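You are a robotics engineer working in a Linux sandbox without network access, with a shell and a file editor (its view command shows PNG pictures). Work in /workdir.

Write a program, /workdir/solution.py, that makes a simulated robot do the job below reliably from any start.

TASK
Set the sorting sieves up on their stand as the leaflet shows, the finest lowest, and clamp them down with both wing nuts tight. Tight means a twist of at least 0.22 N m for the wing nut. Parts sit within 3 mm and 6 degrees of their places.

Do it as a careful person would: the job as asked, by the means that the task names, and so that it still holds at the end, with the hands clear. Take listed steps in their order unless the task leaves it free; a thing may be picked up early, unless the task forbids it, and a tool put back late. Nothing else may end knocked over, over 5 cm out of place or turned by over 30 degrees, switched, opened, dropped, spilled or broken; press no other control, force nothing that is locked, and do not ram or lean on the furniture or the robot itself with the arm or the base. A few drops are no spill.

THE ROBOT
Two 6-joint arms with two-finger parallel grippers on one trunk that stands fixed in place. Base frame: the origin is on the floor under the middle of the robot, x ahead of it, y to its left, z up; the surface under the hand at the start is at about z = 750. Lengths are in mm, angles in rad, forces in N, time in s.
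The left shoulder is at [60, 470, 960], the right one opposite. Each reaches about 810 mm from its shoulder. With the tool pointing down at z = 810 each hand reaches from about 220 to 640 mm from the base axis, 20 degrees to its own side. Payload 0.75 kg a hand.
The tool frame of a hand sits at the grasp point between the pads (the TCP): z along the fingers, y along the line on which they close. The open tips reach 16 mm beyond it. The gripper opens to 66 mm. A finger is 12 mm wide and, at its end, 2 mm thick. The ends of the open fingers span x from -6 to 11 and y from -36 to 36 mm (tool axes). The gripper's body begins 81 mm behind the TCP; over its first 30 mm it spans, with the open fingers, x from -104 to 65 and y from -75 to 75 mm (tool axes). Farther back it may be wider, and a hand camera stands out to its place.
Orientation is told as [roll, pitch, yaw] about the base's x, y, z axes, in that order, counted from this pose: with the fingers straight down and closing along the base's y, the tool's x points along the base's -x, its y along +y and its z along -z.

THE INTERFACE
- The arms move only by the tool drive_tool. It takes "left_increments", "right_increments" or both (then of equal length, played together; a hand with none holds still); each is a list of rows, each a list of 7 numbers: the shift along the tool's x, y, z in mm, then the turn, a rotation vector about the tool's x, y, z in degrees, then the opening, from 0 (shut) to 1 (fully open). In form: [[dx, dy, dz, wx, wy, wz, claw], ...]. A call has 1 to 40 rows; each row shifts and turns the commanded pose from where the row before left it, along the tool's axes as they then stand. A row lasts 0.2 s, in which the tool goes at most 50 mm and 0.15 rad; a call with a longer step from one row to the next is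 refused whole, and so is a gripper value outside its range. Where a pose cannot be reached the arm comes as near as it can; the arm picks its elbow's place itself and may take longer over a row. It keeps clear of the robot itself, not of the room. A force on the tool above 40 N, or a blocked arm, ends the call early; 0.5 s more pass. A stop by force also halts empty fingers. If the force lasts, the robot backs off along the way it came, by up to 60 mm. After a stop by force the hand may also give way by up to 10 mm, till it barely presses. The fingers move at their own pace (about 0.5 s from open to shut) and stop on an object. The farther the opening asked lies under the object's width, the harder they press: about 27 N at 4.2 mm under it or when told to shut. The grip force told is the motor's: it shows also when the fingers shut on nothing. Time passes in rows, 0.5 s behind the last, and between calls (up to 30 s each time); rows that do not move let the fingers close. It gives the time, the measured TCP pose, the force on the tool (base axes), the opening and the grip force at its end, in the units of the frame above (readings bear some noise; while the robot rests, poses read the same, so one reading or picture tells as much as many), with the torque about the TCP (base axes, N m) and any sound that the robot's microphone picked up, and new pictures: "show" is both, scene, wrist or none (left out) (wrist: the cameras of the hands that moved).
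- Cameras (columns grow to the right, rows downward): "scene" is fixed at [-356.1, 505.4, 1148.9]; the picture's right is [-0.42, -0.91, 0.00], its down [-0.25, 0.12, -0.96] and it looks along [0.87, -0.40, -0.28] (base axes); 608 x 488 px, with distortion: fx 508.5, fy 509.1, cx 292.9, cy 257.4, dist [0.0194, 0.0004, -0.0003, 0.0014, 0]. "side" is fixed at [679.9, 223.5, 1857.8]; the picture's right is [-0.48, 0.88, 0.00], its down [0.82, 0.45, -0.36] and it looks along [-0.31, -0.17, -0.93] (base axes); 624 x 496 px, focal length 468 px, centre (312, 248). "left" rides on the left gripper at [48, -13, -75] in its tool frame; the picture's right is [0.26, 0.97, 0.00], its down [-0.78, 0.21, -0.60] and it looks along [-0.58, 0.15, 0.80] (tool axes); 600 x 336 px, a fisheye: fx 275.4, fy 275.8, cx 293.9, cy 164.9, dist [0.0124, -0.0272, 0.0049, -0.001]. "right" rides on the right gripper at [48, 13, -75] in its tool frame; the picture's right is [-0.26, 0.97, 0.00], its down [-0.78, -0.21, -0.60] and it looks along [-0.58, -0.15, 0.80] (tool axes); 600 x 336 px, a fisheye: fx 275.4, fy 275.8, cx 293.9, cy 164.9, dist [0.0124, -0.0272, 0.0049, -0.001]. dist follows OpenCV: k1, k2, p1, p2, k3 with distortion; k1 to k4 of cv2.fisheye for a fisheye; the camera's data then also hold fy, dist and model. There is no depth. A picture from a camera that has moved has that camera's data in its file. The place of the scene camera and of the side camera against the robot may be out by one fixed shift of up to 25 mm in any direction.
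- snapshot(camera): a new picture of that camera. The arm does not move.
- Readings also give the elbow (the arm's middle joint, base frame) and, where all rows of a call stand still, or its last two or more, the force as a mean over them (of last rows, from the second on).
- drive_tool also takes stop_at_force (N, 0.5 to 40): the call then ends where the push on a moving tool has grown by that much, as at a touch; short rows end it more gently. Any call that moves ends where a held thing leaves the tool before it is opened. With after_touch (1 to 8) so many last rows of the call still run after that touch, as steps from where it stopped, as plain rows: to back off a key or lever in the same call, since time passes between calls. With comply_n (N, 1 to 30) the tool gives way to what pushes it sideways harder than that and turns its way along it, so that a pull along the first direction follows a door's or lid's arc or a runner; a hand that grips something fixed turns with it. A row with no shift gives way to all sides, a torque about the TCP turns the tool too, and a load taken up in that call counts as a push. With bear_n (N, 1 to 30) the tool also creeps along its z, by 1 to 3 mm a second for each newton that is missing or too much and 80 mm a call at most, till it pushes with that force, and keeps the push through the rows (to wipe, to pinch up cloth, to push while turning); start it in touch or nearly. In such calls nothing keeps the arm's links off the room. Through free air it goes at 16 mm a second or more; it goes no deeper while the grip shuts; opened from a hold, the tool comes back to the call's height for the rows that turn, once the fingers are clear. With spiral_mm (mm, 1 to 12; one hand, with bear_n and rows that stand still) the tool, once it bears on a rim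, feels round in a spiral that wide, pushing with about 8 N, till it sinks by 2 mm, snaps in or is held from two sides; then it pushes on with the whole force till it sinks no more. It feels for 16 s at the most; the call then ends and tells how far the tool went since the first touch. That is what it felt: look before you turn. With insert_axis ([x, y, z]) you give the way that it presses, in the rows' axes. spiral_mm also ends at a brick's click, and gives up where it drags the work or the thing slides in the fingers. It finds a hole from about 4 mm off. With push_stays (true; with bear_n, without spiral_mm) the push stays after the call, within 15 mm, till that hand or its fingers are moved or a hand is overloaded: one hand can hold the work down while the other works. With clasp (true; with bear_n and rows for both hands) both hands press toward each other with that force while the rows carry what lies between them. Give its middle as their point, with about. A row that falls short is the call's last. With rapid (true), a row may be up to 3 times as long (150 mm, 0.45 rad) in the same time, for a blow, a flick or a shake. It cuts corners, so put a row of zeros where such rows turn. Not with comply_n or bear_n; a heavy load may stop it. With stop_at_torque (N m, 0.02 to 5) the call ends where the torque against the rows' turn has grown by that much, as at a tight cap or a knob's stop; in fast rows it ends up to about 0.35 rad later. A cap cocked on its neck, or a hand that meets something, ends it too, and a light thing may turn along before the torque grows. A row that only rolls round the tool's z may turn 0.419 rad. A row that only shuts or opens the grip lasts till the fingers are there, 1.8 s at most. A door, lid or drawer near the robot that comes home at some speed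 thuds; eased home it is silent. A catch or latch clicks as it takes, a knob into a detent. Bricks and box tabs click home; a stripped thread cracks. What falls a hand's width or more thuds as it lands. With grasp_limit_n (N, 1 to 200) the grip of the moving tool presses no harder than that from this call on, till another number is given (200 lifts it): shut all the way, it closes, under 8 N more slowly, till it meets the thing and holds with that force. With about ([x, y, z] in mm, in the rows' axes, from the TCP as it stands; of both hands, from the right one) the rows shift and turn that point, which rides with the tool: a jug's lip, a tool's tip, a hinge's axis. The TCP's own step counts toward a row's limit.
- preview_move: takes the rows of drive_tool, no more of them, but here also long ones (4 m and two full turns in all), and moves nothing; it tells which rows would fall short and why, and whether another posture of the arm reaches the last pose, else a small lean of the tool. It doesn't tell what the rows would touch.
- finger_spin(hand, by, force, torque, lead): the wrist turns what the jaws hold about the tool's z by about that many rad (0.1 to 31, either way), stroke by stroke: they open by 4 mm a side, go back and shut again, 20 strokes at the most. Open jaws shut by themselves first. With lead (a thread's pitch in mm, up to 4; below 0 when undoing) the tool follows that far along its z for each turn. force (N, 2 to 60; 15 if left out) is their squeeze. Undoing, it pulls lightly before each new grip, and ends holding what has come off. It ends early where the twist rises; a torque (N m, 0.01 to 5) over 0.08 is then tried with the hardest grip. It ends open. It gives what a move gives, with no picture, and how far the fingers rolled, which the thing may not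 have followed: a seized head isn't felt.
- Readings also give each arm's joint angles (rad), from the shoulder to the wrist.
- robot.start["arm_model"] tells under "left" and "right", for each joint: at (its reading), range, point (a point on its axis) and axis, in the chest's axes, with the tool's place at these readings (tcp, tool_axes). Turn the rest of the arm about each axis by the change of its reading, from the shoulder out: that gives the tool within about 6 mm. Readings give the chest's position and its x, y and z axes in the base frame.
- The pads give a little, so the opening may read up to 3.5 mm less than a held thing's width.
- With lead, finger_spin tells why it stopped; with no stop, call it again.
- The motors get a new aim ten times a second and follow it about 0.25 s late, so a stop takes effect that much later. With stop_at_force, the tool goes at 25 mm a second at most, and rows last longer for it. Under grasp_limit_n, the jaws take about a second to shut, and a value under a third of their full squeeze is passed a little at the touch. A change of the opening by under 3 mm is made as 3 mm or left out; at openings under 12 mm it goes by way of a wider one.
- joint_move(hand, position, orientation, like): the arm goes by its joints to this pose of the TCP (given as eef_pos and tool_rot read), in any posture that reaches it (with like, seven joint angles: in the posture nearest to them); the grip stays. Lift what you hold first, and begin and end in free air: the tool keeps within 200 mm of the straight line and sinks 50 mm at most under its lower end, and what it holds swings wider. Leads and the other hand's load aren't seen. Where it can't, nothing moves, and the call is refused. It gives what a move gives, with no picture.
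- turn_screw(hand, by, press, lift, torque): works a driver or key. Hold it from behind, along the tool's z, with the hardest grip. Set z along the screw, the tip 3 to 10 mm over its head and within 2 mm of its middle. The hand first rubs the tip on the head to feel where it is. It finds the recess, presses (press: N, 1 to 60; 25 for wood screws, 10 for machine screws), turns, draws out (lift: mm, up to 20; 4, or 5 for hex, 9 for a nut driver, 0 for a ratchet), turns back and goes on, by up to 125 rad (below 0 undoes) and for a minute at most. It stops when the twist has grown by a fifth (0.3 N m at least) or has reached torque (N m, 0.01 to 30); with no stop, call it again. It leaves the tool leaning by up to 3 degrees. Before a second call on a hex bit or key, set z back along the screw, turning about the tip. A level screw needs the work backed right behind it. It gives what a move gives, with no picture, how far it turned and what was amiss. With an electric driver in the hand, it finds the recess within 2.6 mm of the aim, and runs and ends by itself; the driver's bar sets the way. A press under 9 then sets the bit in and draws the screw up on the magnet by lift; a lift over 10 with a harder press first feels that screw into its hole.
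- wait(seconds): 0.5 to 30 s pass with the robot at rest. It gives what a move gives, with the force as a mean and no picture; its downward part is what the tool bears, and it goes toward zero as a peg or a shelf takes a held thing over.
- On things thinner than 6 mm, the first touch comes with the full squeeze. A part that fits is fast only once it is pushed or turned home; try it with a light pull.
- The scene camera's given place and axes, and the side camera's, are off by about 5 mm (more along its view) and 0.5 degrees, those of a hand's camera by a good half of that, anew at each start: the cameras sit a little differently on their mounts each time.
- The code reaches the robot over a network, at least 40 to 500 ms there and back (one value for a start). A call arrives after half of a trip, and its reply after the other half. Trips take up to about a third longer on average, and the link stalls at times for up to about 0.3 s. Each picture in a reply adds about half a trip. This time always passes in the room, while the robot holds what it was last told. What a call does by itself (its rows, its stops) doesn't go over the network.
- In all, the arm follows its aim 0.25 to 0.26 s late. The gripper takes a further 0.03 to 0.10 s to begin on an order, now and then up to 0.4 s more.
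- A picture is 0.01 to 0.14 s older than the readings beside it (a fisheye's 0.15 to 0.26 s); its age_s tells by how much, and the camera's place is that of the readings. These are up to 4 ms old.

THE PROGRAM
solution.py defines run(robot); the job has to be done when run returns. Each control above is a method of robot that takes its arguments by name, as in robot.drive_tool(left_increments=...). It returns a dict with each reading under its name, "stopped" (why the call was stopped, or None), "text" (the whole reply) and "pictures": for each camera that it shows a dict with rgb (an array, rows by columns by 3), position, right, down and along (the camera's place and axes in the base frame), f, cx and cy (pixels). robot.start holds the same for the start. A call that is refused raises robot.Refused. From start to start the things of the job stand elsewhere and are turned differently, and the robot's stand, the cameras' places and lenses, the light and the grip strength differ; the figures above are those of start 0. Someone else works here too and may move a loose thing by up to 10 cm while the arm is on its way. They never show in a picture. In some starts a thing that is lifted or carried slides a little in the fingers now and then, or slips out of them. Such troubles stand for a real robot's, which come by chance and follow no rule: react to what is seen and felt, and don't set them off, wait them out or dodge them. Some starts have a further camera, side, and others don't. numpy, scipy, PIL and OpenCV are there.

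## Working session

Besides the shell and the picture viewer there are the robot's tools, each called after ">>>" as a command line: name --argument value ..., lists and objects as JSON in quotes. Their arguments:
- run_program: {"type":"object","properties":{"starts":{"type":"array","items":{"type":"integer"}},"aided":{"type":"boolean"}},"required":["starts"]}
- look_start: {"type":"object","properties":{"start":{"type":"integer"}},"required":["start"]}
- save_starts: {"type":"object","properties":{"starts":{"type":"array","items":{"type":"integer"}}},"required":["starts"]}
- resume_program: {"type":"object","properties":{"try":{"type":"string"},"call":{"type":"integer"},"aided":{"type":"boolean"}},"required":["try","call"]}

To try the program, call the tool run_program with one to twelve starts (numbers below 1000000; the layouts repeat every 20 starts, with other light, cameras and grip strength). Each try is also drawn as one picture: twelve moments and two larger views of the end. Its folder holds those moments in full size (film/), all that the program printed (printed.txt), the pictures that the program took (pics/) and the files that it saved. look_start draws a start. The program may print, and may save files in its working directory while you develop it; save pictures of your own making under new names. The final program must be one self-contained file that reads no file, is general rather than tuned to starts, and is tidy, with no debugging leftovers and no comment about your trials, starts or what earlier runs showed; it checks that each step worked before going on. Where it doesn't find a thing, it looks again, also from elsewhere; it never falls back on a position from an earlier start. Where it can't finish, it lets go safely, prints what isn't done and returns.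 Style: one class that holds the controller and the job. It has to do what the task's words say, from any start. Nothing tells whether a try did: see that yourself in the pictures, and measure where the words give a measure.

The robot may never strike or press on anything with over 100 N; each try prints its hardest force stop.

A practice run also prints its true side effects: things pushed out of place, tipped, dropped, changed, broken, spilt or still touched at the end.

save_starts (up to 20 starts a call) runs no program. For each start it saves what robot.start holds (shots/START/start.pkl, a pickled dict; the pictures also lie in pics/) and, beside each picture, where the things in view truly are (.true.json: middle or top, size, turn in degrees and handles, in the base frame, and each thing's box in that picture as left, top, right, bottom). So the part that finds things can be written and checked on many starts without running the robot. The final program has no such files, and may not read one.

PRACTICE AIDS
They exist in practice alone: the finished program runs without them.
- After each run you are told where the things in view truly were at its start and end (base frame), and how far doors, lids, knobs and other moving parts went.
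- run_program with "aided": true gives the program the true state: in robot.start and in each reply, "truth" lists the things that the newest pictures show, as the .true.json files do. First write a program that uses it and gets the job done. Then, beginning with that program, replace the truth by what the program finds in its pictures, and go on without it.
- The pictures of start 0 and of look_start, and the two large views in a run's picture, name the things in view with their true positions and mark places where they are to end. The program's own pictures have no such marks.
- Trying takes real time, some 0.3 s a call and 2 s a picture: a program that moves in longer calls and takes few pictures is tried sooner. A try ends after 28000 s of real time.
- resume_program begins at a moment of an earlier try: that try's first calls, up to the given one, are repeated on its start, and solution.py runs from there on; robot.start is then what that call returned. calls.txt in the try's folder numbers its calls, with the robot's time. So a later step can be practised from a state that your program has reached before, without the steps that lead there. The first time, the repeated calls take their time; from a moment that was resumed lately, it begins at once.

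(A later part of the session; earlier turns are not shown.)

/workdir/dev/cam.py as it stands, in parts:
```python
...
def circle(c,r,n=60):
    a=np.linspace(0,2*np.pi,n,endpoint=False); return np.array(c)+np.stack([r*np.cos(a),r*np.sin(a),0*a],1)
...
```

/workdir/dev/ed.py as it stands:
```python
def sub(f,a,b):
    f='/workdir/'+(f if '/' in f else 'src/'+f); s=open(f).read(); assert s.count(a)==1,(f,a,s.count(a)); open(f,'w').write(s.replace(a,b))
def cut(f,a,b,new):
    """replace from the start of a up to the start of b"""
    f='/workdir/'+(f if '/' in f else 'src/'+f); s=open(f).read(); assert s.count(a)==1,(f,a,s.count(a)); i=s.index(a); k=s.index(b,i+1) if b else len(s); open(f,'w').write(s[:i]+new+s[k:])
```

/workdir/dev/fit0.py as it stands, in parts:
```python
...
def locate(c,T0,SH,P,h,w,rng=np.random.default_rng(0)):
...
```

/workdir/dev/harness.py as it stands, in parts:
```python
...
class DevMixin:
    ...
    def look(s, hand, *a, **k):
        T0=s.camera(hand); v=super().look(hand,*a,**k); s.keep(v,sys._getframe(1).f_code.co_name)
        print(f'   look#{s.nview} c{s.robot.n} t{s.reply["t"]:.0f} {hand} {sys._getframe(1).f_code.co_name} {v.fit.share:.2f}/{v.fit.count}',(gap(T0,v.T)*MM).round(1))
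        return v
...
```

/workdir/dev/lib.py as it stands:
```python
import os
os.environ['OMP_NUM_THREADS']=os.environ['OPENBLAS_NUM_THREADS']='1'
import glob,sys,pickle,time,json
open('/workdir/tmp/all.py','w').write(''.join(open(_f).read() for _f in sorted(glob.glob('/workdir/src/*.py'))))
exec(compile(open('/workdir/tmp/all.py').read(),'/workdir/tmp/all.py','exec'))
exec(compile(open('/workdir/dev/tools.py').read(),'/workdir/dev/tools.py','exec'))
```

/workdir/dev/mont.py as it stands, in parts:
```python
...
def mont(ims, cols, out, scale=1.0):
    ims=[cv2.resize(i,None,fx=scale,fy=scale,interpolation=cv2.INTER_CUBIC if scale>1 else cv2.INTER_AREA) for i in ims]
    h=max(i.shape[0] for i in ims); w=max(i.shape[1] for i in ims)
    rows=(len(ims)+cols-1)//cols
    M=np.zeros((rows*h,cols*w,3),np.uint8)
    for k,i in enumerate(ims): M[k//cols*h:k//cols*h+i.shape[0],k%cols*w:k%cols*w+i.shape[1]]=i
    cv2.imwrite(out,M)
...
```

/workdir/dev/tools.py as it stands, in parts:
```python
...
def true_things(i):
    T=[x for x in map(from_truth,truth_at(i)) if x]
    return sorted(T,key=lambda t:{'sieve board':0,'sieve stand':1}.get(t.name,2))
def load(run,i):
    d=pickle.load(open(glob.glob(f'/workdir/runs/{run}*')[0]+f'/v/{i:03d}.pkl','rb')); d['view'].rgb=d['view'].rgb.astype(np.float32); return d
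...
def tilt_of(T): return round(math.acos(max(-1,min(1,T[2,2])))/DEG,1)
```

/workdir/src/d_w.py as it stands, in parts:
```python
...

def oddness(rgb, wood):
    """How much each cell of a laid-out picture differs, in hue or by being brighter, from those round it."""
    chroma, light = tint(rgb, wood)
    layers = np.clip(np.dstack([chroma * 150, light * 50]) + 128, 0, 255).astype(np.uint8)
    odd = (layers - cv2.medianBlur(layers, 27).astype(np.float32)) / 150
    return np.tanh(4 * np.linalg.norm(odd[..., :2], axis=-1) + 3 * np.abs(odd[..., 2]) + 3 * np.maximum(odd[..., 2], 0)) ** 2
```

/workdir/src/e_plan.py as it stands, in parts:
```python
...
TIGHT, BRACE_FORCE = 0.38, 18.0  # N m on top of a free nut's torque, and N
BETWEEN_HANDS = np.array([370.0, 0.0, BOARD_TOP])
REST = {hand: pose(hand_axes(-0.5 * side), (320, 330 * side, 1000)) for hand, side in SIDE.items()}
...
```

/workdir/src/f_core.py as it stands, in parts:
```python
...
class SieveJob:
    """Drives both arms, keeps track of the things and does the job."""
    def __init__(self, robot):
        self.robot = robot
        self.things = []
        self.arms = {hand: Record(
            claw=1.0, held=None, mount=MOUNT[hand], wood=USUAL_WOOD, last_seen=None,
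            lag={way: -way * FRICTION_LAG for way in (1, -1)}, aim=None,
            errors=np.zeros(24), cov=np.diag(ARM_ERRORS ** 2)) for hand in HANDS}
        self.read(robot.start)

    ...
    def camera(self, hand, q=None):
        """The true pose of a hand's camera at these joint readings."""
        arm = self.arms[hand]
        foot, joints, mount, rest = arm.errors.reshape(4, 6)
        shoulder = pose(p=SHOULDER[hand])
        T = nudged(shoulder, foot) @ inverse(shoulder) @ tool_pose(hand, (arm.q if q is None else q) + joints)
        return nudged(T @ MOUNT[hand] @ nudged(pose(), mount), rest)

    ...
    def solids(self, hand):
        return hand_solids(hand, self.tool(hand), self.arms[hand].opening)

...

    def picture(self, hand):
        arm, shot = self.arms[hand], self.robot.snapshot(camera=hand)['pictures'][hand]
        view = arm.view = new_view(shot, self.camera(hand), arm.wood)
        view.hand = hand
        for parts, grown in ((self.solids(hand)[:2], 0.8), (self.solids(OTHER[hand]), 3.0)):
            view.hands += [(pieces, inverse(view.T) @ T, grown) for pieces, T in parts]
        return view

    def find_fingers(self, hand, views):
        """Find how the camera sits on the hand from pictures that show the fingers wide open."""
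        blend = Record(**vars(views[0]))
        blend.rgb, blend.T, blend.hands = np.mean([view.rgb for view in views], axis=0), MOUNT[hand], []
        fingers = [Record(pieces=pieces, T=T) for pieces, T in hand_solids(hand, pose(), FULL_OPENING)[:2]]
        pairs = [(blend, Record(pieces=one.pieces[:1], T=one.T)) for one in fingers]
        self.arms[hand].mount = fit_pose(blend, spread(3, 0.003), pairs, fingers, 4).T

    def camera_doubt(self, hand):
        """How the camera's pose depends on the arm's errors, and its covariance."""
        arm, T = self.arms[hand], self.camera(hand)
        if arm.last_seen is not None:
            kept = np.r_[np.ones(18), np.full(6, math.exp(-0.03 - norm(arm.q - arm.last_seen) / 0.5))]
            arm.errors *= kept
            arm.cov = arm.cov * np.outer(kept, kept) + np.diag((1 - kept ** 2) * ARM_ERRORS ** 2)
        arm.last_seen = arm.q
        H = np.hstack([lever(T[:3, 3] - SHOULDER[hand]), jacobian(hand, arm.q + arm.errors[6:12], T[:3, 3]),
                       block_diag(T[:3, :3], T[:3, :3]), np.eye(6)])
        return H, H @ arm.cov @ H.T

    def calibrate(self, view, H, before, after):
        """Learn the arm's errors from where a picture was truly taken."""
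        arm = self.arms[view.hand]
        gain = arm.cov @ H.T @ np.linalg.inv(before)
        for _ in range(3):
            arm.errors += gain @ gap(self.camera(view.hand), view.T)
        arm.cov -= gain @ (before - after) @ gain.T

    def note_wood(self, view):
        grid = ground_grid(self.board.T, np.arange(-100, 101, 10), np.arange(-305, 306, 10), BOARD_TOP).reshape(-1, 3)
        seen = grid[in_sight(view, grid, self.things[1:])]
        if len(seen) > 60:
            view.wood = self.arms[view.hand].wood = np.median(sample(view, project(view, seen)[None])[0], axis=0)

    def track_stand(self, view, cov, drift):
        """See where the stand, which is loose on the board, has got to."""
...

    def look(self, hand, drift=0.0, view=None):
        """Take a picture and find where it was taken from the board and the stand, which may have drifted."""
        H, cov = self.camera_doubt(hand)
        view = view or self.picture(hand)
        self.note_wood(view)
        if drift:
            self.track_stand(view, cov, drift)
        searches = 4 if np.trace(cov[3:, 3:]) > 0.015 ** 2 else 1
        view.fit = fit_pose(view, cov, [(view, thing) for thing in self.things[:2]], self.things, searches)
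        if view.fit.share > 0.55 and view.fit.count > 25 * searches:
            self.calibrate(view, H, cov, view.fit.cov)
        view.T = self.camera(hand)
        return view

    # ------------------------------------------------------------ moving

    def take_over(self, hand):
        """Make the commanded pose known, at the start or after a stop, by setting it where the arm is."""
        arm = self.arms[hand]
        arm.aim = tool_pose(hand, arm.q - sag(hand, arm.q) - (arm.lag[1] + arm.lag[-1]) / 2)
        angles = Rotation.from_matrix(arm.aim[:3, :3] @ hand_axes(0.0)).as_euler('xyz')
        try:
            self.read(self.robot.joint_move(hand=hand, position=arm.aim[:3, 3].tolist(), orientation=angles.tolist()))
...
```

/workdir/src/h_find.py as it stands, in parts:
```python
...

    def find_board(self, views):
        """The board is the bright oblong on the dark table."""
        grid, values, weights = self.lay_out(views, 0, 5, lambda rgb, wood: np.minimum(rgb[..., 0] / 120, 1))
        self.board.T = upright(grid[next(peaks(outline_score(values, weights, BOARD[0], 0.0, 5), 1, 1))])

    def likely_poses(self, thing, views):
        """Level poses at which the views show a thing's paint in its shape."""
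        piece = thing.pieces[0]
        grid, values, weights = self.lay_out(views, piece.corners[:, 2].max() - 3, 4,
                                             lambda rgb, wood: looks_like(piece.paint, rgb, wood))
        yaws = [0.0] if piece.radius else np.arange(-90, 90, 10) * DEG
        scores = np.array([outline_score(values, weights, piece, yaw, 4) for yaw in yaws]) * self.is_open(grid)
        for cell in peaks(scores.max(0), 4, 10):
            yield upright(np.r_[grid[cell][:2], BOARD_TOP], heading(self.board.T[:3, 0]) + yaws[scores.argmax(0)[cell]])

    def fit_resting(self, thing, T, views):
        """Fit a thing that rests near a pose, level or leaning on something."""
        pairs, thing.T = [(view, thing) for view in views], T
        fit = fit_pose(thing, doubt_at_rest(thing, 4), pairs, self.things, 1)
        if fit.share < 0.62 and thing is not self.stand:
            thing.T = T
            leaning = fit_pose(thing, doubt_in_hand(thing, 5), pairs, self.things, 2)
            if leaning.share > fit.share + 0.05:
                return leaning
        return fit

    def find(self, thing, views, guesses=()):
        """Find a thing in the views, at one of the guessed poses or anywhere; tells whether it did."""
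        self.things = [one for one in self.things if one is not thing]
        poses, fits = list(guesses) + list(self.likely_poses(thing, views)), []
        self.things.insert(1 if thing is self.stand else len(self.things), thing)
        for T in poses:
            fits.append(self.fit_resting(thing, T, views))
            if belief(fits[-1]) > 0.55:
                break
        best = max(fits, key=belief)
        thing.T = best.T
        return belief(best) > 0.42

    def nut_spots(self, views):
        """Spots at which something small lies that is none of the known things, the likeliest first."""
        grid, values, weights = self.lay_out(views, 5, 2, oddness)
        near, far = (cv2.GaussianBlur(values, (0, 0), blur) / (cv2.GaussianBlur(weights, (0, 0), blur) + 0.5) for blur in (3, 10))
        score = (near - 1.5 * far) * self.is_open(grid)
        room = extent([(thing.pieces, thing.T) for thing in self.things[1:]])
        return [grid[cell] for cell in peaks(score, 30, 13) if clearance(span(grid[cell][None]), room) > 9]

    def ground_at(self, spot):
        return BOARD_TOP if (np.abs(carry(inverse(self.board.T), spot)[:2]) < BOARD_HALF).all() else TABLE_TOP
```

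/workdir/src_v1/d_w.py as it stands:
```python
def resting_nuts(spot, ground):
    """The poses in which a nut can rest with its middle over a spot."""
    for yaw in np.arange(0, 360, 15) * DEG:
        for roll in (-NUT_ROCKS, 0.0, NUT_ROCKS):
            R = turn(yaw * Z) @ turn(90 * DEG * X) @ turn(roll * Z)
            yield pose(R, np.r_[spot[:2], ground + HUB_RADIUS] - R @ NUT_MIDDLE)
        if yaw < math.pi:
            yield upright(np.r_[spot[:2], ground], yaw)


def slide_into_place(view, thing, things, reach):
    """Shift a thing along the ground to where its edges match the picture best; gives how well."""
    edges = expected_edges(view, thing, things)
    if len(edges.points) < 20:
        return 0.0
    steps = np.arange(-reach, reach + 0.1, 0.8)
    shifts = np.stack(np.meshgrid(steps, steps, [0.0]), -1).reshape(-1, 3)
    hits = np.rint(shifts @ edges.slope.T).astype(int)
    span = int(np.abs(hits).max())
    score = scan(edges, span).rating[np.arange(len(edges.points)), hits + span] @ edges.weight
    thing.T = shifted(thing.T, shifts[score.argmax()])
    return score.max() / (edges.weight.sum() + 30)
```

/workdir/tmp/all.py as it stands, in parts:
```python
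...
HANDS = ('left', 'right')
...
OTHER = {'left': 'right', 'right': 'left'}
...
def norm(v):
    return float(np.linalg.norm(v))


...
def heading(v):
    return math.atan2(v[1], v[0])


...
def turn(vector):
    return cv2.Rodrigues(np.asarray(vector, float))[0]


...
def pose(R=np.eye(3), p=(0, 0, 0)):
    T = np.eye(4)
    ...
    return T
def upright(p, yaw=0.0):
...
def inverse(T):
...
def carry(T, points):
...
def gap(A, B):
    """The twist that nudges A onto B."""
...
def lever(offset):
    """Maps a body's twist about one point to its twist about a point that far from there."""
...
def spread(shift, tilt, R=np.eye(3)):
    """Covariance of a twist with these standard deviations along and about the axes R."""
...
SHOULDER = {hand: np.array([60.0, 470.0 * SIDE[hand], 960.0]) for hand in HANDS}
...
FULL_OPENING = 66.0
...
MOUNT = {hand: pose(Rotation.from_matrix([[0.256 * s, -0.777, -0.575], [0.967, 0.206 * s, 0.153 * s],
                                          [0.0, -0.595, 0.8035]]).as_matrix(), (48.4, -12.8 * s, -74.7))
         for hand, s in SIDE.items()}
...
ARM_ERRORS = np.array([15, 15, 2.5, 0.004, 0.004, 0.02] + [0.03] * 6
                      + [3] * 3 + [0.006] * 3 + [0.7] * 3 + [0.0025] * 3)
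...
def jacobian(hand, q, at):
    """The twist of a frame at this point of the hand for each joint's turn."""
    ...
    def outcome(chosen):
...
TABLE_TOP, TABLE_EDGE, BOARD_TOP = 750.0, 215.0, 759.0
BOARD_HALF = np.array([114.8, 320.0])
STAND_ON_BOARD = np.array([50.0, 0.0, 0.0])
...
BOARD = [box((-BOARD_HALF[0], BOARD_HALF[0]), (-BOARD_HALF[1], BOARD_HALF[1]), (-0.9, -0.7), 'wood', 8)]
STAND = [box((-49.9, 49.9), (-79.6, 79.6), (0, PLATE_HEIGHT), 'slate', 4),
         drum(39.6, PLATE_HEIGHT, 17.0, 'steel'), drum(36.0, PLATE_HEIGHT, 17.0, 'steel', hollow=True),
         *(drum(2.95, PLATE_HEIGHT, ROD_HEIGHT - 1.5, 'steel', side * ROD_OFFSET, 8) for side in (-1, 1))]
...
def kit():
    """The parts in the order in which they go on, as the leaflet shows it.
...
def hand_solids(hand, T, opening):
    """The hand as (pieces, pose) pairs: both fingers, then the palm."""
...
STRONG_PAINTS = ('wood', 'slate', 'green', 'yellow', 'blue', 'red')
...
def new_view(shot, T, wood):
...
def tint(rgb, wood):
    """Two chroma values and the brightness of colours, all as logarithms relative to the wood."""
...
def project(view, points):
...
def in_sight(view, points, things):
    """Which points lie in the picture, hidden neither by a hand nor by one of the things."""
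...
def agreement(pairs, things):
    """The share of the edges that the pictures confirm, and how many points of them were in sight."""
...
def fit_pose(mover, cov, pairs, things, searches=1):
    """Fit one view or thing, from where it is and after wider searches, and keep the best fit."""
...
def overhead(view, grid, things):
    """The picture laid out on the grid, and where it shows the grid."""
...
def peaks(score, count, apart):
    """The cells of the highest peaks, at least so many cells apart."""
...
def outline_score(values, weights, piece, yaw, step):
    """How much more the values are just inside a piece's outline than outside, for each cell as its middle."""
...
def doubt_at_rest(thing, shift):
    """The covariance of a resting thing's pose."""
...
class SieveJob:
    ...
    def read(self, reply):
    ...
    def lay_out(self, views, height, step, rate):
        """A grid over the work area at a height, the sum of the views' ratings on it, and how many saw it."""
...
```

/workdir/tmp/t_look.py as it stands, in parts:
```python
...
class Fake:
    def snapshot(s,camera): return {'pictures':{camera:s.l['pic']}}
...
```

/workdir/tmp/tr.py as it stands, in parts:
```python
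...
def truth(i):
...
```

View /workdir/tmp/m.png

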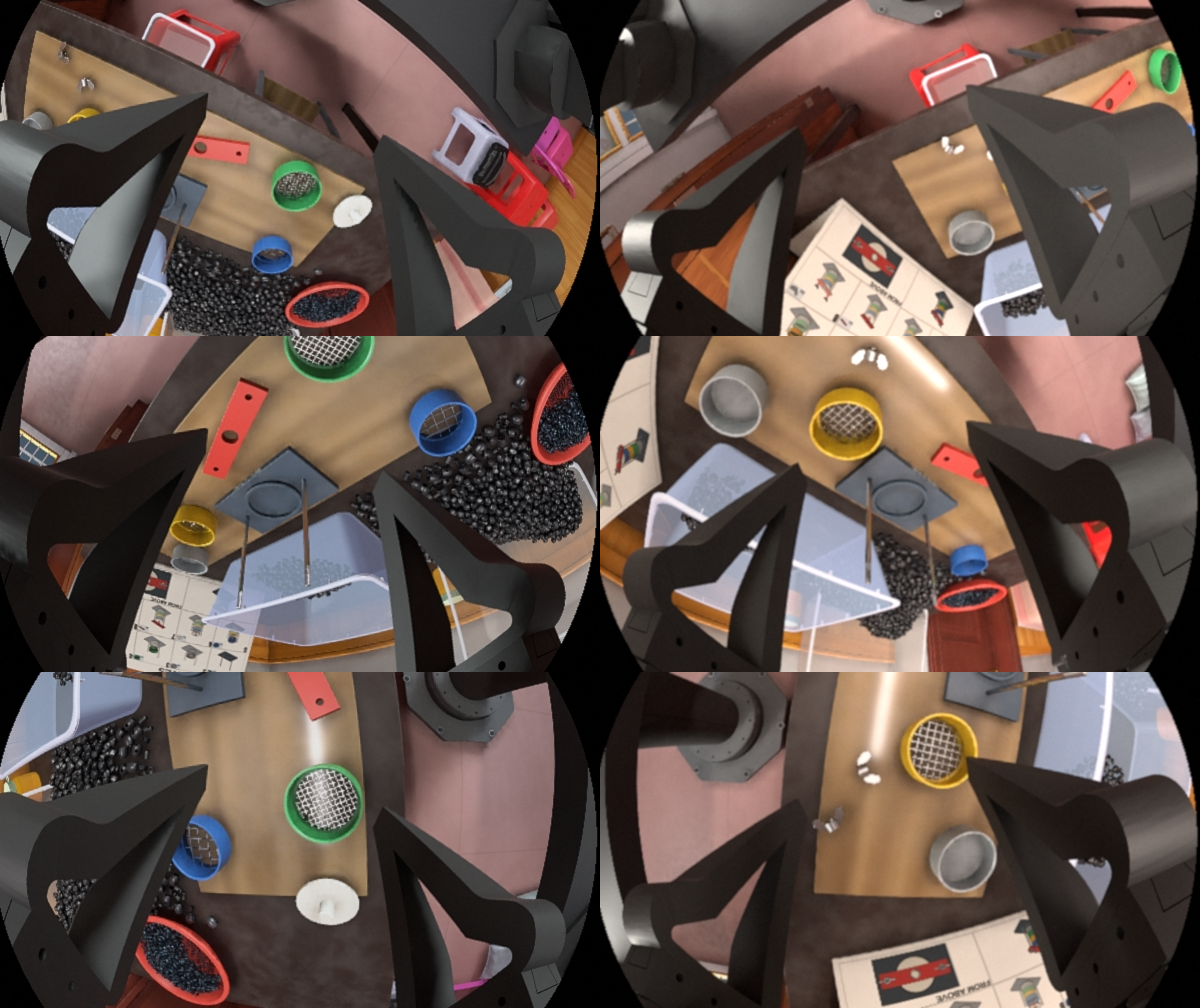

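```bash
cd /workdir; cat > tmp/v2.py <<'E'
exec(open('/workdir/dev/lib.py').read())
for s in range(20):
    tr=true_things(s); b=tr[0].T[:3,3]
    for t in tr[2:]:
        c=np.array(t.truth['centre'])-b; out=(np.abs(c[:2])-BOARD_HALF)
        if (t.name!='wing nut' and (t.truth['tilt']>1 or out.max()>-3)) or (t.name=='wing nut' and out.max()>-12): print(s,t.name,c.round(),'out',out.round(),'tilt',t.truth['tilt'],'yaw',t.truth['yaw'],t.truth['foot_top_z'])
E
python3 tmp/v2.py
```

```text
0 sieve lid [-123.  316.   14.] out [ 8. -4.] tilt 14 yaw 116.0 [746.0, 800.0]
1 sieve lid [-67. 327.  14.] out [-48.   7.] tilt 14 yaw -145.0 [745.0, 801.0]
1 wing nut [-103. -228.    7.] out [-12. -92.] tilt 90 yaw -145.0 [759.0, 774.0]
2 medium sieve [-122. -233.   16.] out [  7. -87.] tilt 15 yaw 99.0 [747.0, 803.0]
2 sieve lid [-114.  341.   12.] out [-1. 21.] tilt 10 yaw 7.0 [748.0, 793.0]
3 wing nut [-111.    6.    7.] out [  -4. -314.] tilt 90 yaw 85.0 [759.0, 774.0]
4 wing nut [114. 172.   7.] out [  -1. -148.] tilt 90 yaw 57.0 [759.0, 774.0]
6 sieve lid [-16. 420.   6.] out [-99. 100.] tilt 0 yaw 12.0 [750.0, 780.0]
7 fine sieve [-114.  173.   17.] out [  -1. -147.] tilt 0 yaw 23.0 [759.0, 793.0]
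7 sieve lid [-67. 324.  15.] out [-48.   4.] tilt 16 yaw -60.0 [745.0, 802.0]
9 sieve lid [-72. 339.  12.] out [-43.  19.] tilt 10 yaw 22.0 [747.0, 795.0]
10 fine sieve [-123.  217.   16.] out [   8. -103.] tilt 14 yaw 62.0 [745.0, 804.0]
10 sieve lid [-122.  331.   13.] out [ 7. 11.] tilt 12 yaw -107.0 [746.0, 798.0]
11 fine sieve [-113.  151.   17.] out [  -2. -169.] tilt 0 yaw 152.0 [759.0, 794.0]
11 sieve lid [-107.  327.   14.] out [-8.  7.] tilt 14 yaw -25.0 [746.0, 800.0]
11 wing nut [-105. -288.    7.] out [-10. -32.] tilt 90 yaw -59.0 [759.0, 774.0]
12 sieve lid [-106.  329.   14.] out [-9.  9.] tilt 14 yaw 169.0 [747.0, 798.0]
12 wing nut [-130. -266.   -2.] out [ 15. -54.] tilt 90 yaw 11.0 [745.0, 770.0]
13 sieve lid [-60. 325.  14.] out [-55.   5.] tilt 15 yaw -175.0 [748.0, 799.0]
14 sieve lid [-68. 353.  11.] out [-47.  33.] tilt 8 yaw -55.0 [747.0, 792.0]
14 wing nut [-125. -254.   -1.] out [ 10. -66.] tilt 135 yaw -60.0 [746.0, 770.0]
15 medium sieve [-122. -240.   16.] out [  7. -80.] tilt 14 yaw -62.0 [745.0, 805.0]
15 sieve lid [-107.  346.   11.] out [-8. 26.] tilt 9 yaw -78.0 [748.0, 792.0]
16 wing nut [-135. -303.    0.] out [ 20. -17.] tilt 0 yaw 106.0 [750.0, 769.0]
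```

```bash
cd /workdir; cat > tmp/ed1.py <<'E'
exec(open('/workdir/dev/ed.py').read())
f='src/f_core.py'
sub(f,"""        self.things = []
""","""        self.board = Record(name='board', kind='board', pieces=BOARD, T=upright(WORK_AREA))
        self.stand = Record(name='stand', kind='stand', pieces=STAND)
        self.things, self.nuts, self.stack_offset = [self.board], {}, np.zeros(3)
""")
cut(f,"    def picture(self, hand):","    def note_wood",'''    def picture(self, hand):
        arm, shot = self.arms[hand], self.robot.snapshot(camera=hand)['pictures'][hand]
        view = arm.view = new_view(shot, self.camera(hand), arm.wood)
        view.hand, view.q = hand, arm.q
        for parts, grown in ((self.solids(hand)[:2], 0.8), (self.solids(OTHER[hand]), 3.0)):
            view.hands += [(pieces, inverse(view.T) @ T, grown) for pieces, T in parts]
        return view

    def find_fingers(self, hand, views):
        """Find how the camera sits on the hand from pictures that show the fingers wide open."""
        blend = Record(**vars(views[0]))
        blend.rgb, blend.T, blend.hands = np.mean([view.rgb for view in views], axis=0), MOUNT[hand], []
        fingers = [Record(pieces=pieces, T=T) for pieces, T in hand_solids(hand, pose(), FULL_OPENING)[:2]]
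        pairs = [(blend, Record(pieces=one.pieces[:1], T=one.T)) for one in fingers]
        self.arms[hand].mount = fit_pose(blend, spread(3, 0.003), pairs, fingers, 4).T
        for view in views:
            view.hands[:2] = [(one.pieces, inverse(blend.T) @ one.T, 0.8) for one in fingers]

    def camera_doubt(self, view):
        """How a view's pose depends on its arm's errors, and its covariance."""
        hand, arm, T = view.hand, self.arms[view.hand], view.T
        if arm.last_seen is not None:
            kept = np.r_[np.ones(18), np.full(6, math.exp(-0.03 - norm(view.q - arm.last_seen) / 0.5))]
            arm.errors = arm.errors * kept
            arm.cov = arm.cov * np.outer(kept, kept) + np.diag((1 - kept ** 2) * ARM_ERRORS ** 2)
        arm.last_seen = view.q
        H = np.hstack([lever(T[:3, 3] - SHOULDER[hand]), jacobian(hand, view.q + arm.errors[6:12], T[:3, 3]),
                       block_diag(T[:3, :3], T[:3, :3]), np.eye(6)])
        return H, H @ arm.cov @ H.T

    def calibrate(self, view, H, before, after):
        """Learn the arm's errors from where a picture was truly taken."""
        arm = self.arms[view.hand]
        gain = arm.cov @ H.T @ np.linalg.inv(before)
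        for _ in range(3):
            arm.errors = arm.errors + gain @ gap(self.camera(view.hand, view.q), view.T)
        arm.cov = arm.cov - gain @ (before - after) @ gain.T

''')
cut(f,"    def look(self, hand","    # ------------------------------------------------------------ moving",'''    def locate(self, view, drift=0.0):
        """Find where a picture was taken from the board and the stand, which may have drifted."""
        H, cov = self.camera_doubt(view)
        view.T = self.camera(view.hand, view.q)
        self.note_wood(view)
        if drift:
            self.track_stand(view, cov, drift)
        searches = 4 if np.trace(cov[3:, 3:]) > 0.015 ** 2 else 1
        view.fit = fit_pose(view, cov, [(view, thing) for thing in self.things[:2]], self.things, searches)
        if view.fit.share > 0.55 and view.fit.count > 25 * searches:
            self.calibrate(view, H, cov, view.fit.cov)
        view.T = self.camera(view.hand, view.q)
        return view

    def look(self, hand, drift=0.0):
        return self.locate(self.picture(hand), drift)

''')
sub('src/e_plan.py',"BETWEEN_HANDS = np.array([370.0, 0.0, BOARD_TOP])","WORK_AREA, BETWEEN_HANDS = np.array([[450.0, 0.0, BOARD_TOP], [370.0, 0.0, BOARD_TOP]])")
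E
cat dev/ed.py; python3 tmp/ed1.py
cat > tmp/t_board.py <<'E'
exec(open('/workdir/dev/lib.py').read())
def woodlike(rgb,wood):
    c,l=tint(rgb,wood)
    return np.exp(-0.5*(((c/[0.13,0.22])**2).sum(-1)+(l/0.45)**2))
ims=[]
for s in [21,22,24,27,30,32,33,34,35,36]:
    d=pickle.load(open(f'/workdir/runs/032_start{s}/survey.pkl','rb')); cur={}
    j=SieveJob(Record(start=d[0][1],snapshot=lambda camera:{'pictures':cur})); tr=true_things(s)
    cur.update({d[i][0]:d[i][2] for i in (0,1)}); views=[j.picture(h) for h in HANDS]
    grid,v,w=j.lay_out(views,0,5,woodlike); sc=outline_score(v,w,BOARD[0],0.0,5); pk=list(peaks(sc,2,20))
    print(s,[(grid[p][:2]-tr[0].T[:2,3],round(float(sc[p]),2)) for p in pk])
    ims+=[np.vstack([(lambda r:(r[0]*r[1][...,None])[:,:,::-1].astype(np.uint8))(overhead(x,grid,[])) for x in views]+[cv2.cvtColor((255*v/(w+1e-6)).astype(np.uint8),cv2.COLOR_GRAY2BGR)])]
mont(ims,5,'/workdir/tmp/m.png',1.4)
E
python3 tmp/t_board.py
```

```text
def sub(f,a,b):
    f='/workdir/'+(f if '/' in f else 'src/'+f); s=open(f).read(); assert s.count(a)==1,(f,a,s.count(a)); open(f,'w').write(s.replace(a,b))
def cut(f,a,b,new):
    """replace from the start of a up to the start of b"""
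    f='/workdir/'+(f if '/' in f else 'src/'+f); s=open(f).read(); assert s.count(a)==1,(f,a,s.count(a)); i=s.index(a); k=s.index(b,i+1) if b else len(s); open(f,'w').write(s[:i]+new+s[k:])
21 [(array([ -5., -20.]), 0.32), (array([-5., 80.]), 0.21)]
22 [(array([5., 5.]), 0.29), (array([   5., -145.]), 0.25)]
24 [(array([-5., -5.]), 0.3), (array([ -10., -455.]), 0.27)]
27 [(array([  -5., -360.]), 0.27), (array([-5., -5.]), 0.26)]
30 [(array([-5., 15.]), 0.24), (array([ 25., 400.]), 0.21)]
32 [(array([ -20., -415.]), 0.28), (array([-20., -25.]), 0.26)]
33 [(array([-15., -20.]), 0.23), (array([ -15., -215.]), 0.22)]
34 [(array([-15.,  15.]), 0.32), (array([ -30., -540.]), 0.2)]
35 [(array([-5., 10.]), 0.3), (array([  -5., -405.]), 0.27)]
36 [(array([ -15., -390.]), 0.27), (array([30., 15.]), 0.25)]
```

View /workdir/tmp/m.png

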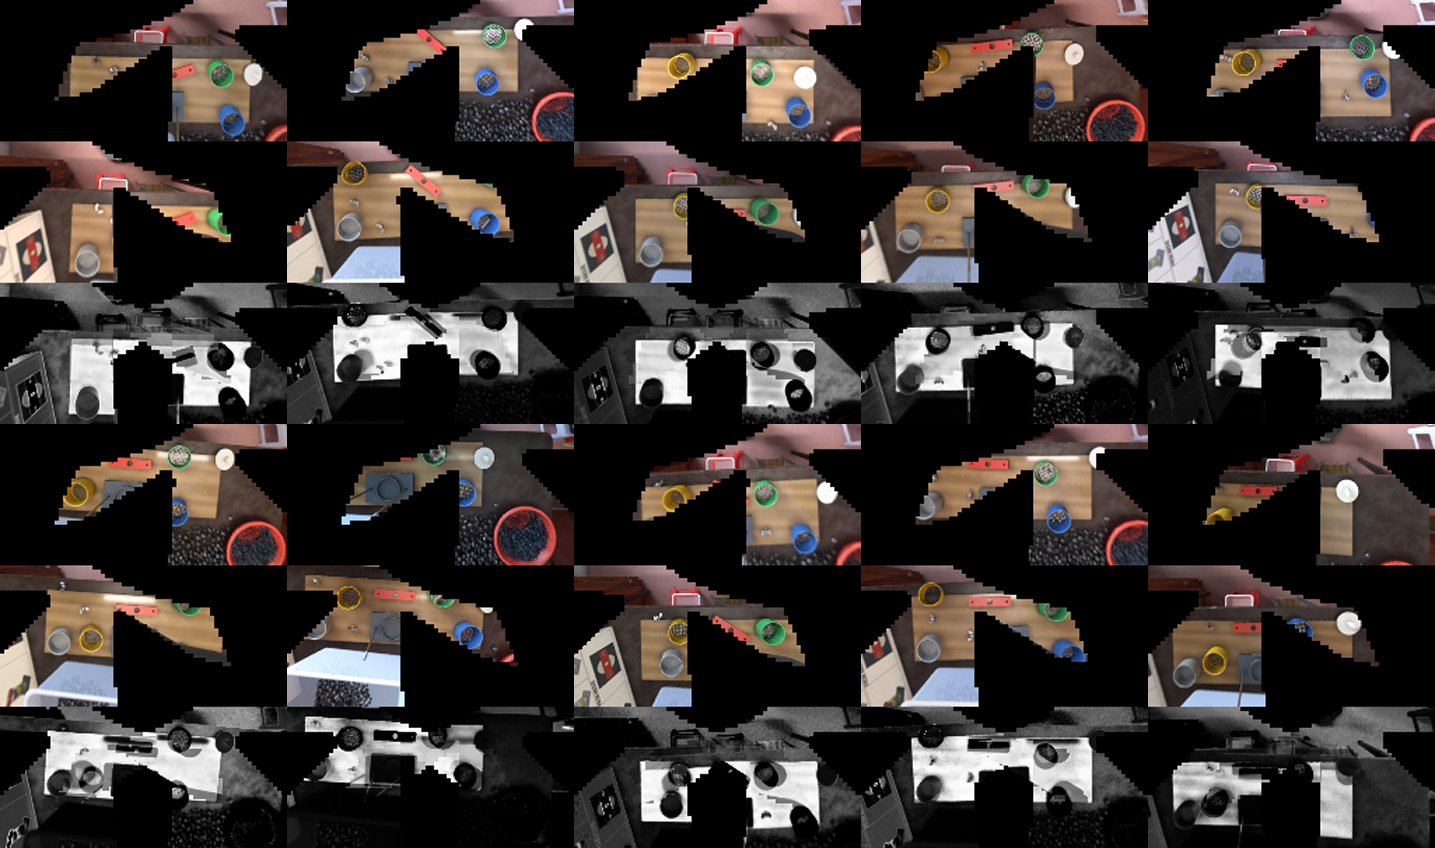

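```bash
cd /workdir; cat > tmp/ed1.py <<'E'
exec(open('/workdir/dev/ed.py').read())
f='src/h_find.py'
cut(f,"    def find_board(","    def likely_poses",'''    def find_board(self, views):
        """Lay the board roughly where its shape covers the most wood."""
        grid, values, weights = self.lay_out(views, 0, 5, woodiness)
        size = tuple((2 * (BOARD_HALF[::-1] // 5) + 1).astype(int))
        score = cv2.boxFilter(values - 0.4 * weights, -1, size, borderType=cv2.BORDER_CONSTANT)
        self.board.T = upright(grid[next(peaks(cv2.GaussianBlur(score, (0, 0), 3), 1, 1))])

    def get_bearings(self, hand, views):
        """Calibrate an arm afresh from its views, beginning with each in turn; gives how well they fit."""
        arm, outcomes = self.arms[hand], []
        for first in range(len(views)):
            arm.errors, arm.cov, arm.last_seen = np.zeros(24), np.diag(ARM_ERRORS ** 2), None
            for view in views[first:] + views[:first]:
                self.locate(view)
            outcomes.append((np.mean([view.fit.share for view in views]), arm.errors, arm.cov, arm.last_seen))
            if min(view.fit.share for view in views) > 0.7:
                break
        _, arm.errors, arm.cov, arm.last_seen = max(outcomes, key=lambda outcome: outcome[0])
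        return min(self.locate(view).fit.share for view in views)

''')
cut(f,"    def fit_resting(","    def find(self",'''    def fit_resting(self, thing, T, views):
        """Fit a thing near a pose, as it is there or tipped over an edge of the board."""
        local, poses, fits = carry(inverse(self.board.T), T[:3, 3]), [T], []
        for axis, place, half in zip(self.board.T[:3, :2].T, local, BOARD_HALF):
            if abs(place) > half - 15 and thing is not self.stand:
                poses.append(pose(turn(0.2 * np.sign(place) * np.cross(Z, axis)) @ turn(heading(T[:3, 0]) * Z),
                                  np.r_[T[:2, 3], BOARD_TOP - 3]))
        for thing.T in poses:
            fits.append(fit_pose(thing, doubt_at_rest(thing, 4), [(view, thing) for view in views], self.things, 1))
        return max(fits, key=lambda fit: fit.share + 0.03 * (fit is fits[0]))

''')
sub(f,"yield upright(np.r_[grid[cell][:2], BOARD_TOP], heading(self.board.T[:3, 0]) + yaws[scores.argmax(0)[cell]])",
"""yaw = heading(self.board.T[:3, 0]) + yaws[scores.argmax(0)[cell]]
            yield upright(np.r_[grid[cell][:2], self.ground_at(grid[cell])], yaw)""")
sub('src/d_w.py',"def oddness(",'''def woodiness(rgb, wood):
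    chroma, light = tint(rgb, wood)
    return np.exp(-0.5 * (((chroma / [0.13, 0.22]) ** 2).sum(-1) + (light / 0.45) ** 2))


def oddness(''')
E
python3 tmp/ed1.py
cat > tmp/t_find.py <<'E'
exec(open('/workdir/dev/lib.py').read())
for s in eval(sys.argv[1]):
    t0=time.time(); d=pickle.load(open(f'/workdir/runs/032_start{s}/survey.pkl','rb')); cur={}
    j=SieveJob(Record(start=d[0][1],snapshot=lambda camera:{'pictures':cur})); tr=true_things(s)
    def at(k):
        j.read(d[k][1]); cur.update({d[i][0]:d[i][2] for i in (k,k+1)}); return [j.picture(h) for h in HANDS]
    first=at(0); j.find_board(first); off=j.board.T[:3,3]-tr[0].T[:3,3]
    views=at(4)+at(2)+first
    j.stand.T=j.board.T@pose(p=STAND_ON_BOARD); j.things.append(j.stand)
    for h in HANDS:
        own=[v for v in views if v.hand==h]; j.find_fingers(h,own); j.get_bearings(h,own)
    sh=lambda p:'%.2f'%agreement([(v,p) for v in views],j.things)[0]
    print(s,'board',off[:2],' '.join(f'{v.fit.share:.2f}/{v.fit.count}' for v in views),'stand',sh(j.stand),'foot',[j.arms[h].errors[:2].round() for h in HANDS],'%.0fs'%(time.time()-t0))
    out=[]
    for p in sorted(kit()[:6],key=lambda p:p.pieces[0].paint not in STRONG_PAINTS):
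        ok=j.find(p,views); t=[t for t in tr if t.name==p.name][0].truth
        out.append(f"{p.name[:4]}{'' if ok else '!!'} {norm(carry(p.T,t['size'][2]/2*Z)-off-t['centre']):.1f} {tilt_of(p.T):.0f}/{t['tilt']} {sh(p)}")
    sp=j.nut_spots(views); N=[np.array(t.truth['centre']) for t in tr if t.name=='wing nut']
    print('   ',' | '.join(out),'nuts',[min((round(norm((x-off-n)[:2])),k) for k,x in enumerate(sp)) for n in N],'%.0fs'%(time.time()-t0))
    pickle.dump((views,j.things,j.arms,off),open(f'/workdir/tmp/find{s}.pkl','wb'))
E
(python3 tmp/t_find.py "[21,22,24,27,30]" > tmp/o1 2>&1 & python3 tmp/t_find.py "[32,33,34,35,36]" > tmp/o2 2>&1; wait); cat tmp/o1 tmp/o2
```

```text
21 board [-15. -30.] 0.79/211 0.87/226 0.76/542 0.75/536 0.80/346 0.79/120 stand 0.82 foot [array([-13., -32.]), array([-11., -29.])] 2s
    fine 0.3 0/0 0.92 | medi 0.5 0/0 0.92 | coar 0.6 0/0 0.87 | clam 0.2 0/0 0.90 | catc 0.3 0/0 0.89 | siev 1.9 13/14 0.86 nuts [(8, 6), (6, 8)] 5s
22 board [0. 5.] 0.85/261 0.85/213 0.78/542 0.76/541 0.68/247 0.73/173 stand 0.84 foot [array([-8.,  3.]), array([-5.,  1.])] 4s
    fine 0.6 0/0 0.89 | medi 2.4 12/15 0.89 | coar 0.5 0/0 0.87 | clam 0.8 0/0 0.83 | catc 0.5 0/0 0.89 | siev 1.5 10/10 0.86 nuts [(4, 2), (2, 1)] 6s
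24 board [-15.  -5.] 0.81/221 0.86/225 0.79/537 0.77/535 0.76/287 0.71/136 stand 0.86 foot [array([-16.,  -6.]), array([-14.,  -6.])] 2s
    fine 0.3 0/0 0.92 | medi 0.8 0/0 0.92 | coar 0.4 0/0 0.86 | clam 0.7 0/0 0.81 | catc 0.6 0/0 0.84 | siev 0.6 0/0 0.82 nuts [(11, 6), (9, 7)] 5s
27 board [-10.  -5.] 0.79/245 0.80/204 0.75/540 0.77/537 0.64/220 0.69/353 stand 0.84 foot [array([-11.,  -6.]), array([-14.,  -5.])] 5s
    fine 1.1 8/0 0.89 | medi 0.3 0/0 0.91 | coar 0.8 0/0 0.83 | clam 0.8 0/0 0.76 | catc 0.3 0/0 0.71 | siev 3.0 14/16 0.87 nuts [(6, 4), (6, 5)] 8s
30 board [10.  5.] 0.87/196 0.83/225 0.82/541 0.80/541 0.73/213 0.80/186 stand 0.85 foot [array([17., 10.]), array([11.,  7.])] 2s
    fine 1.5 13/14 0.92 | medi 0.7 0/0 0.92 | coar 0.5 0/0 0.91 | clam 0.6 0/0 0.86 | catc 0.4 0/0 0.90 | siev 2.5 12/12 0.83 nuts [(6, 4), (9, 6)] 6s
32 board [-25. -15.] 0.81/173 0.87/243 0.77/541 0.77/535 0.77/323 0.74/183 stand 0.83 foot [array([-28., -16.]), array([-24., -15.])] 2s
    fine 0.9 0/0 0.91 | medi 0.6 0/0 0.90 | coar 0.5 0/0 0.83 | clam 0.6 0/0 0.75 | catc 0.4 0/0 0.83 | siev 3.2 13/14 0.87 nuts [(7, 5), (8, 2)] 5s
33 board [-35. -30.] 0.83/161 0.89/245 0.75/537 0.77/537 0.79/425 0.81/405 stand 0.82 foot [array([-36., -27.]), array([-36., -32.])] 2s
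    fine 0.5 0/0 0.90 | medi 0.5 0/0 0.88 | coar 0.6 0/0 0.88 | clam 0.7 0/0 0.82 | catc 0.5 0/0 0.89 | siev 1.8 14/15 0.93 nuts [(3, 1), (3, 8)] 5s
34 board [-15.  10.] 0.78/251 0.90/179 0.76/538 0.80/537 0.74/297 0.72/136 stand 0.83 foot [array([-17.,   6.]), array([-15.,  13.])] 2s
    fine 0.4 0/0 0.92 | medi 0.7 0/0 0.93 | coar 0.5 0/0 0.85 | clam 0.6 0/0 0.69 | catc 0.5 0/0 0.84 | siev 1.4 8/8 0.83 nuts [(2, 2), (1, 4)] 5s
35 board [-5. 15.] 0.83/277 0.83/161 0.76/543 0.77/538 0.74/257 0.74/162 stand 0.83 foot [array([-6., 16.]), array([-5., 13.])] 2s
    fine 0.2 0/0 0.92 | medi 1.6 12/14 0.88 | coar 0.5 0/0 0.84 | clam 0.8 0/0 0.83 | catc 0.5 0/0 0.85 | siev 1.1 9/9 0.88 nuts [(2, 2), (1, 1)] 5s
36 board [ 0. 15.] 0.76/275 0.73/190 0.74/544 0.65/539 0.53/146 0.66/406 stand 0.73 foot [array([-3., 24.]), array([ 4., 19.])] 5s
    fine 0.4 0/0 0.91 | medi 0.5 0/0 0.84 | coar 0.7 0/0 0.76 | clam 0.5 0/0 0.67 | catc 0.3 0/0 0.81 | siev 5.4 7/0 0.80 nuts [(28, 1), (6, 5)] 8s
```

```bash
cd /workdir; cat > tmp/v3.py <<'E'
exec(open('/workdir/dev/lib.py').read())
ims=[]
for s in eval(sys.argv[1]):
    views,things,arms,off=pickle.load(open(f'/workdir/tmp/find{s}.pkl','rb')); d=pickle.load(open(f'/workdir/runs/032_start{s}/survey.pkl','rb'))
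    j=SieveJob(Record(start=d[0][1])); j.things=things; j.board,j.stand=things[:2]; j.arms=arms
    print(s,{(t['name'],tuple(t['centre']),t['tilt']) for k in (4,5) for t in d[k][3] if t['name'] in ('fine sieve','wing nut','sieve lid')})
    grid, values, weights = j.lay_out(views, 5, 2, oddness)
    a=np.zeros((*grid.shape[:2],3))
    for v in views: r,m=overhead(v,grid,[]); a+=r*m[...,None]
    w=sum(overhead(v,grid,[])[1] for v in views)
    a=(a/(w[...,None]+1e-6))[:,:,::-1].astype(np.uint8).copy(); b=cv2.cvtColor((255*values/(weights+.5)).astype(np.uint8),cv2.COLOR_GRAY2BGR)
    for k,x in enumerate(j.nut_spots(views)[:9]):
        l=carry(inverse(j.board.T),x); p=(int((l[1]+510)/2),int((l[0]+250)/2)); cv2.circle(b,p,12,(0,0,255),1); cv2.putText(b,str(k),(p[0]+10,p[1]-8),0,.45,(0,255,255),1)
    ims+=[a,b]
mont(ims,2,'/workdir/tmp/m.png',1.3)
E
python3 tmp/v3.py "[24,27,36]"
```

```text
24 {('wing nut', (639.0, 202.0, 766.0), 90), ('fine sieve', (447.0, 160.0, 776.0), 0), ('wing nut', (498.0, -92.0, 766.0), 90), ('sieve lid', (469.0, 314.0, 774.0), 0)}
27 {('fine sieve', (361.0, 103.0, 776.0), 0), ('wing nut', (552.0, -234.0, 766.0), 90), ('sieve lid', (408.0, 254.0, 774.0), 16), ('wing nut', (443.0, -80.0, 766.0), 90)}
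36 {('wing nut', (390.0, -423.0, 759.0), 0), ('sieve lid', (414.0, 179.0, 774.0), 0), ('fine sieve', (532.0, 32.0, 776.0), 0), ('wing nut', (425.0, -300.0, 766.0), 90)}
```

View /workdir/tmp/m.png

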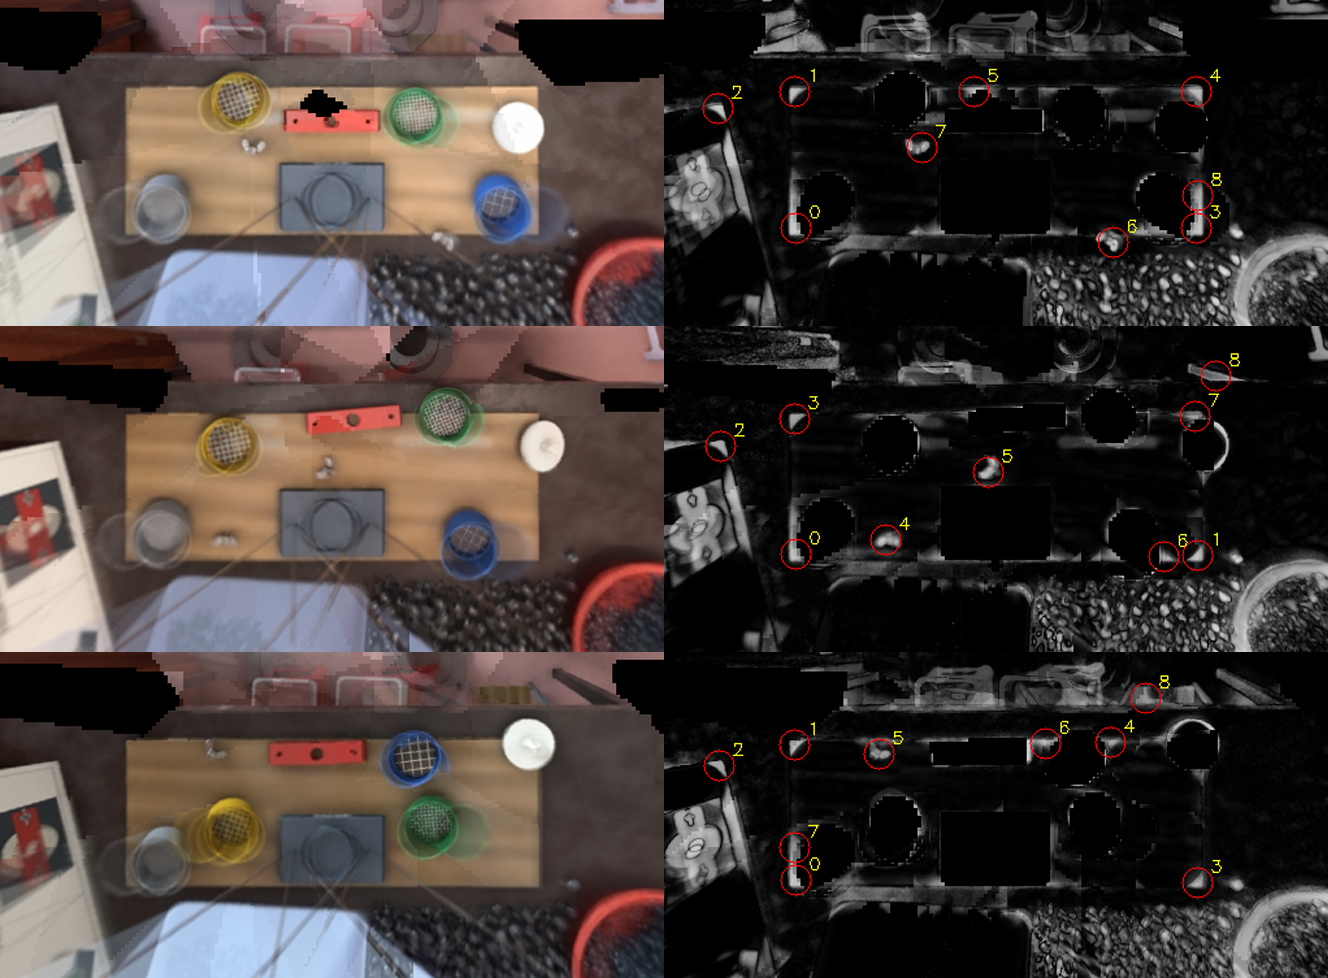

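```bash
cd /workdir; cat > tmp/v4.py <<'E'
exec(open('/workdir/dev/lib.py').read())
ims=[]
for s in (36,32,34):
    views,things,arms,off=pickle.load(open(f'/workdir/tmp/find{s}.pkl','rb'))
    n=[np.array(t.truth['centre']) for t in true_things(s) if t.name=='wing nut' and t.truth['centre'][2]<762][0]+off
    for v in views:
        p=project(v,n)
        if in_sight(v,n[None],things[1:])[0]:
            ims.append(cv2.resize(cv2.getRectSubPix(np.ascontiguousarray(v.rgb.astype(np.uint8)[:,:,::-1]),(100,100),tuple(map(float,p))),None,fx=3,fy=3,interpolation=cv2.INTER_CUBIC)); cv2.putText(ims[-1],f'{s} {v.hand}',(5,15),0,.5,(0,255,255))
mont(ims,4,'/workdir/tmp/m.png')
E
python3 tmp/v4.py
```

```text
(no output)
```

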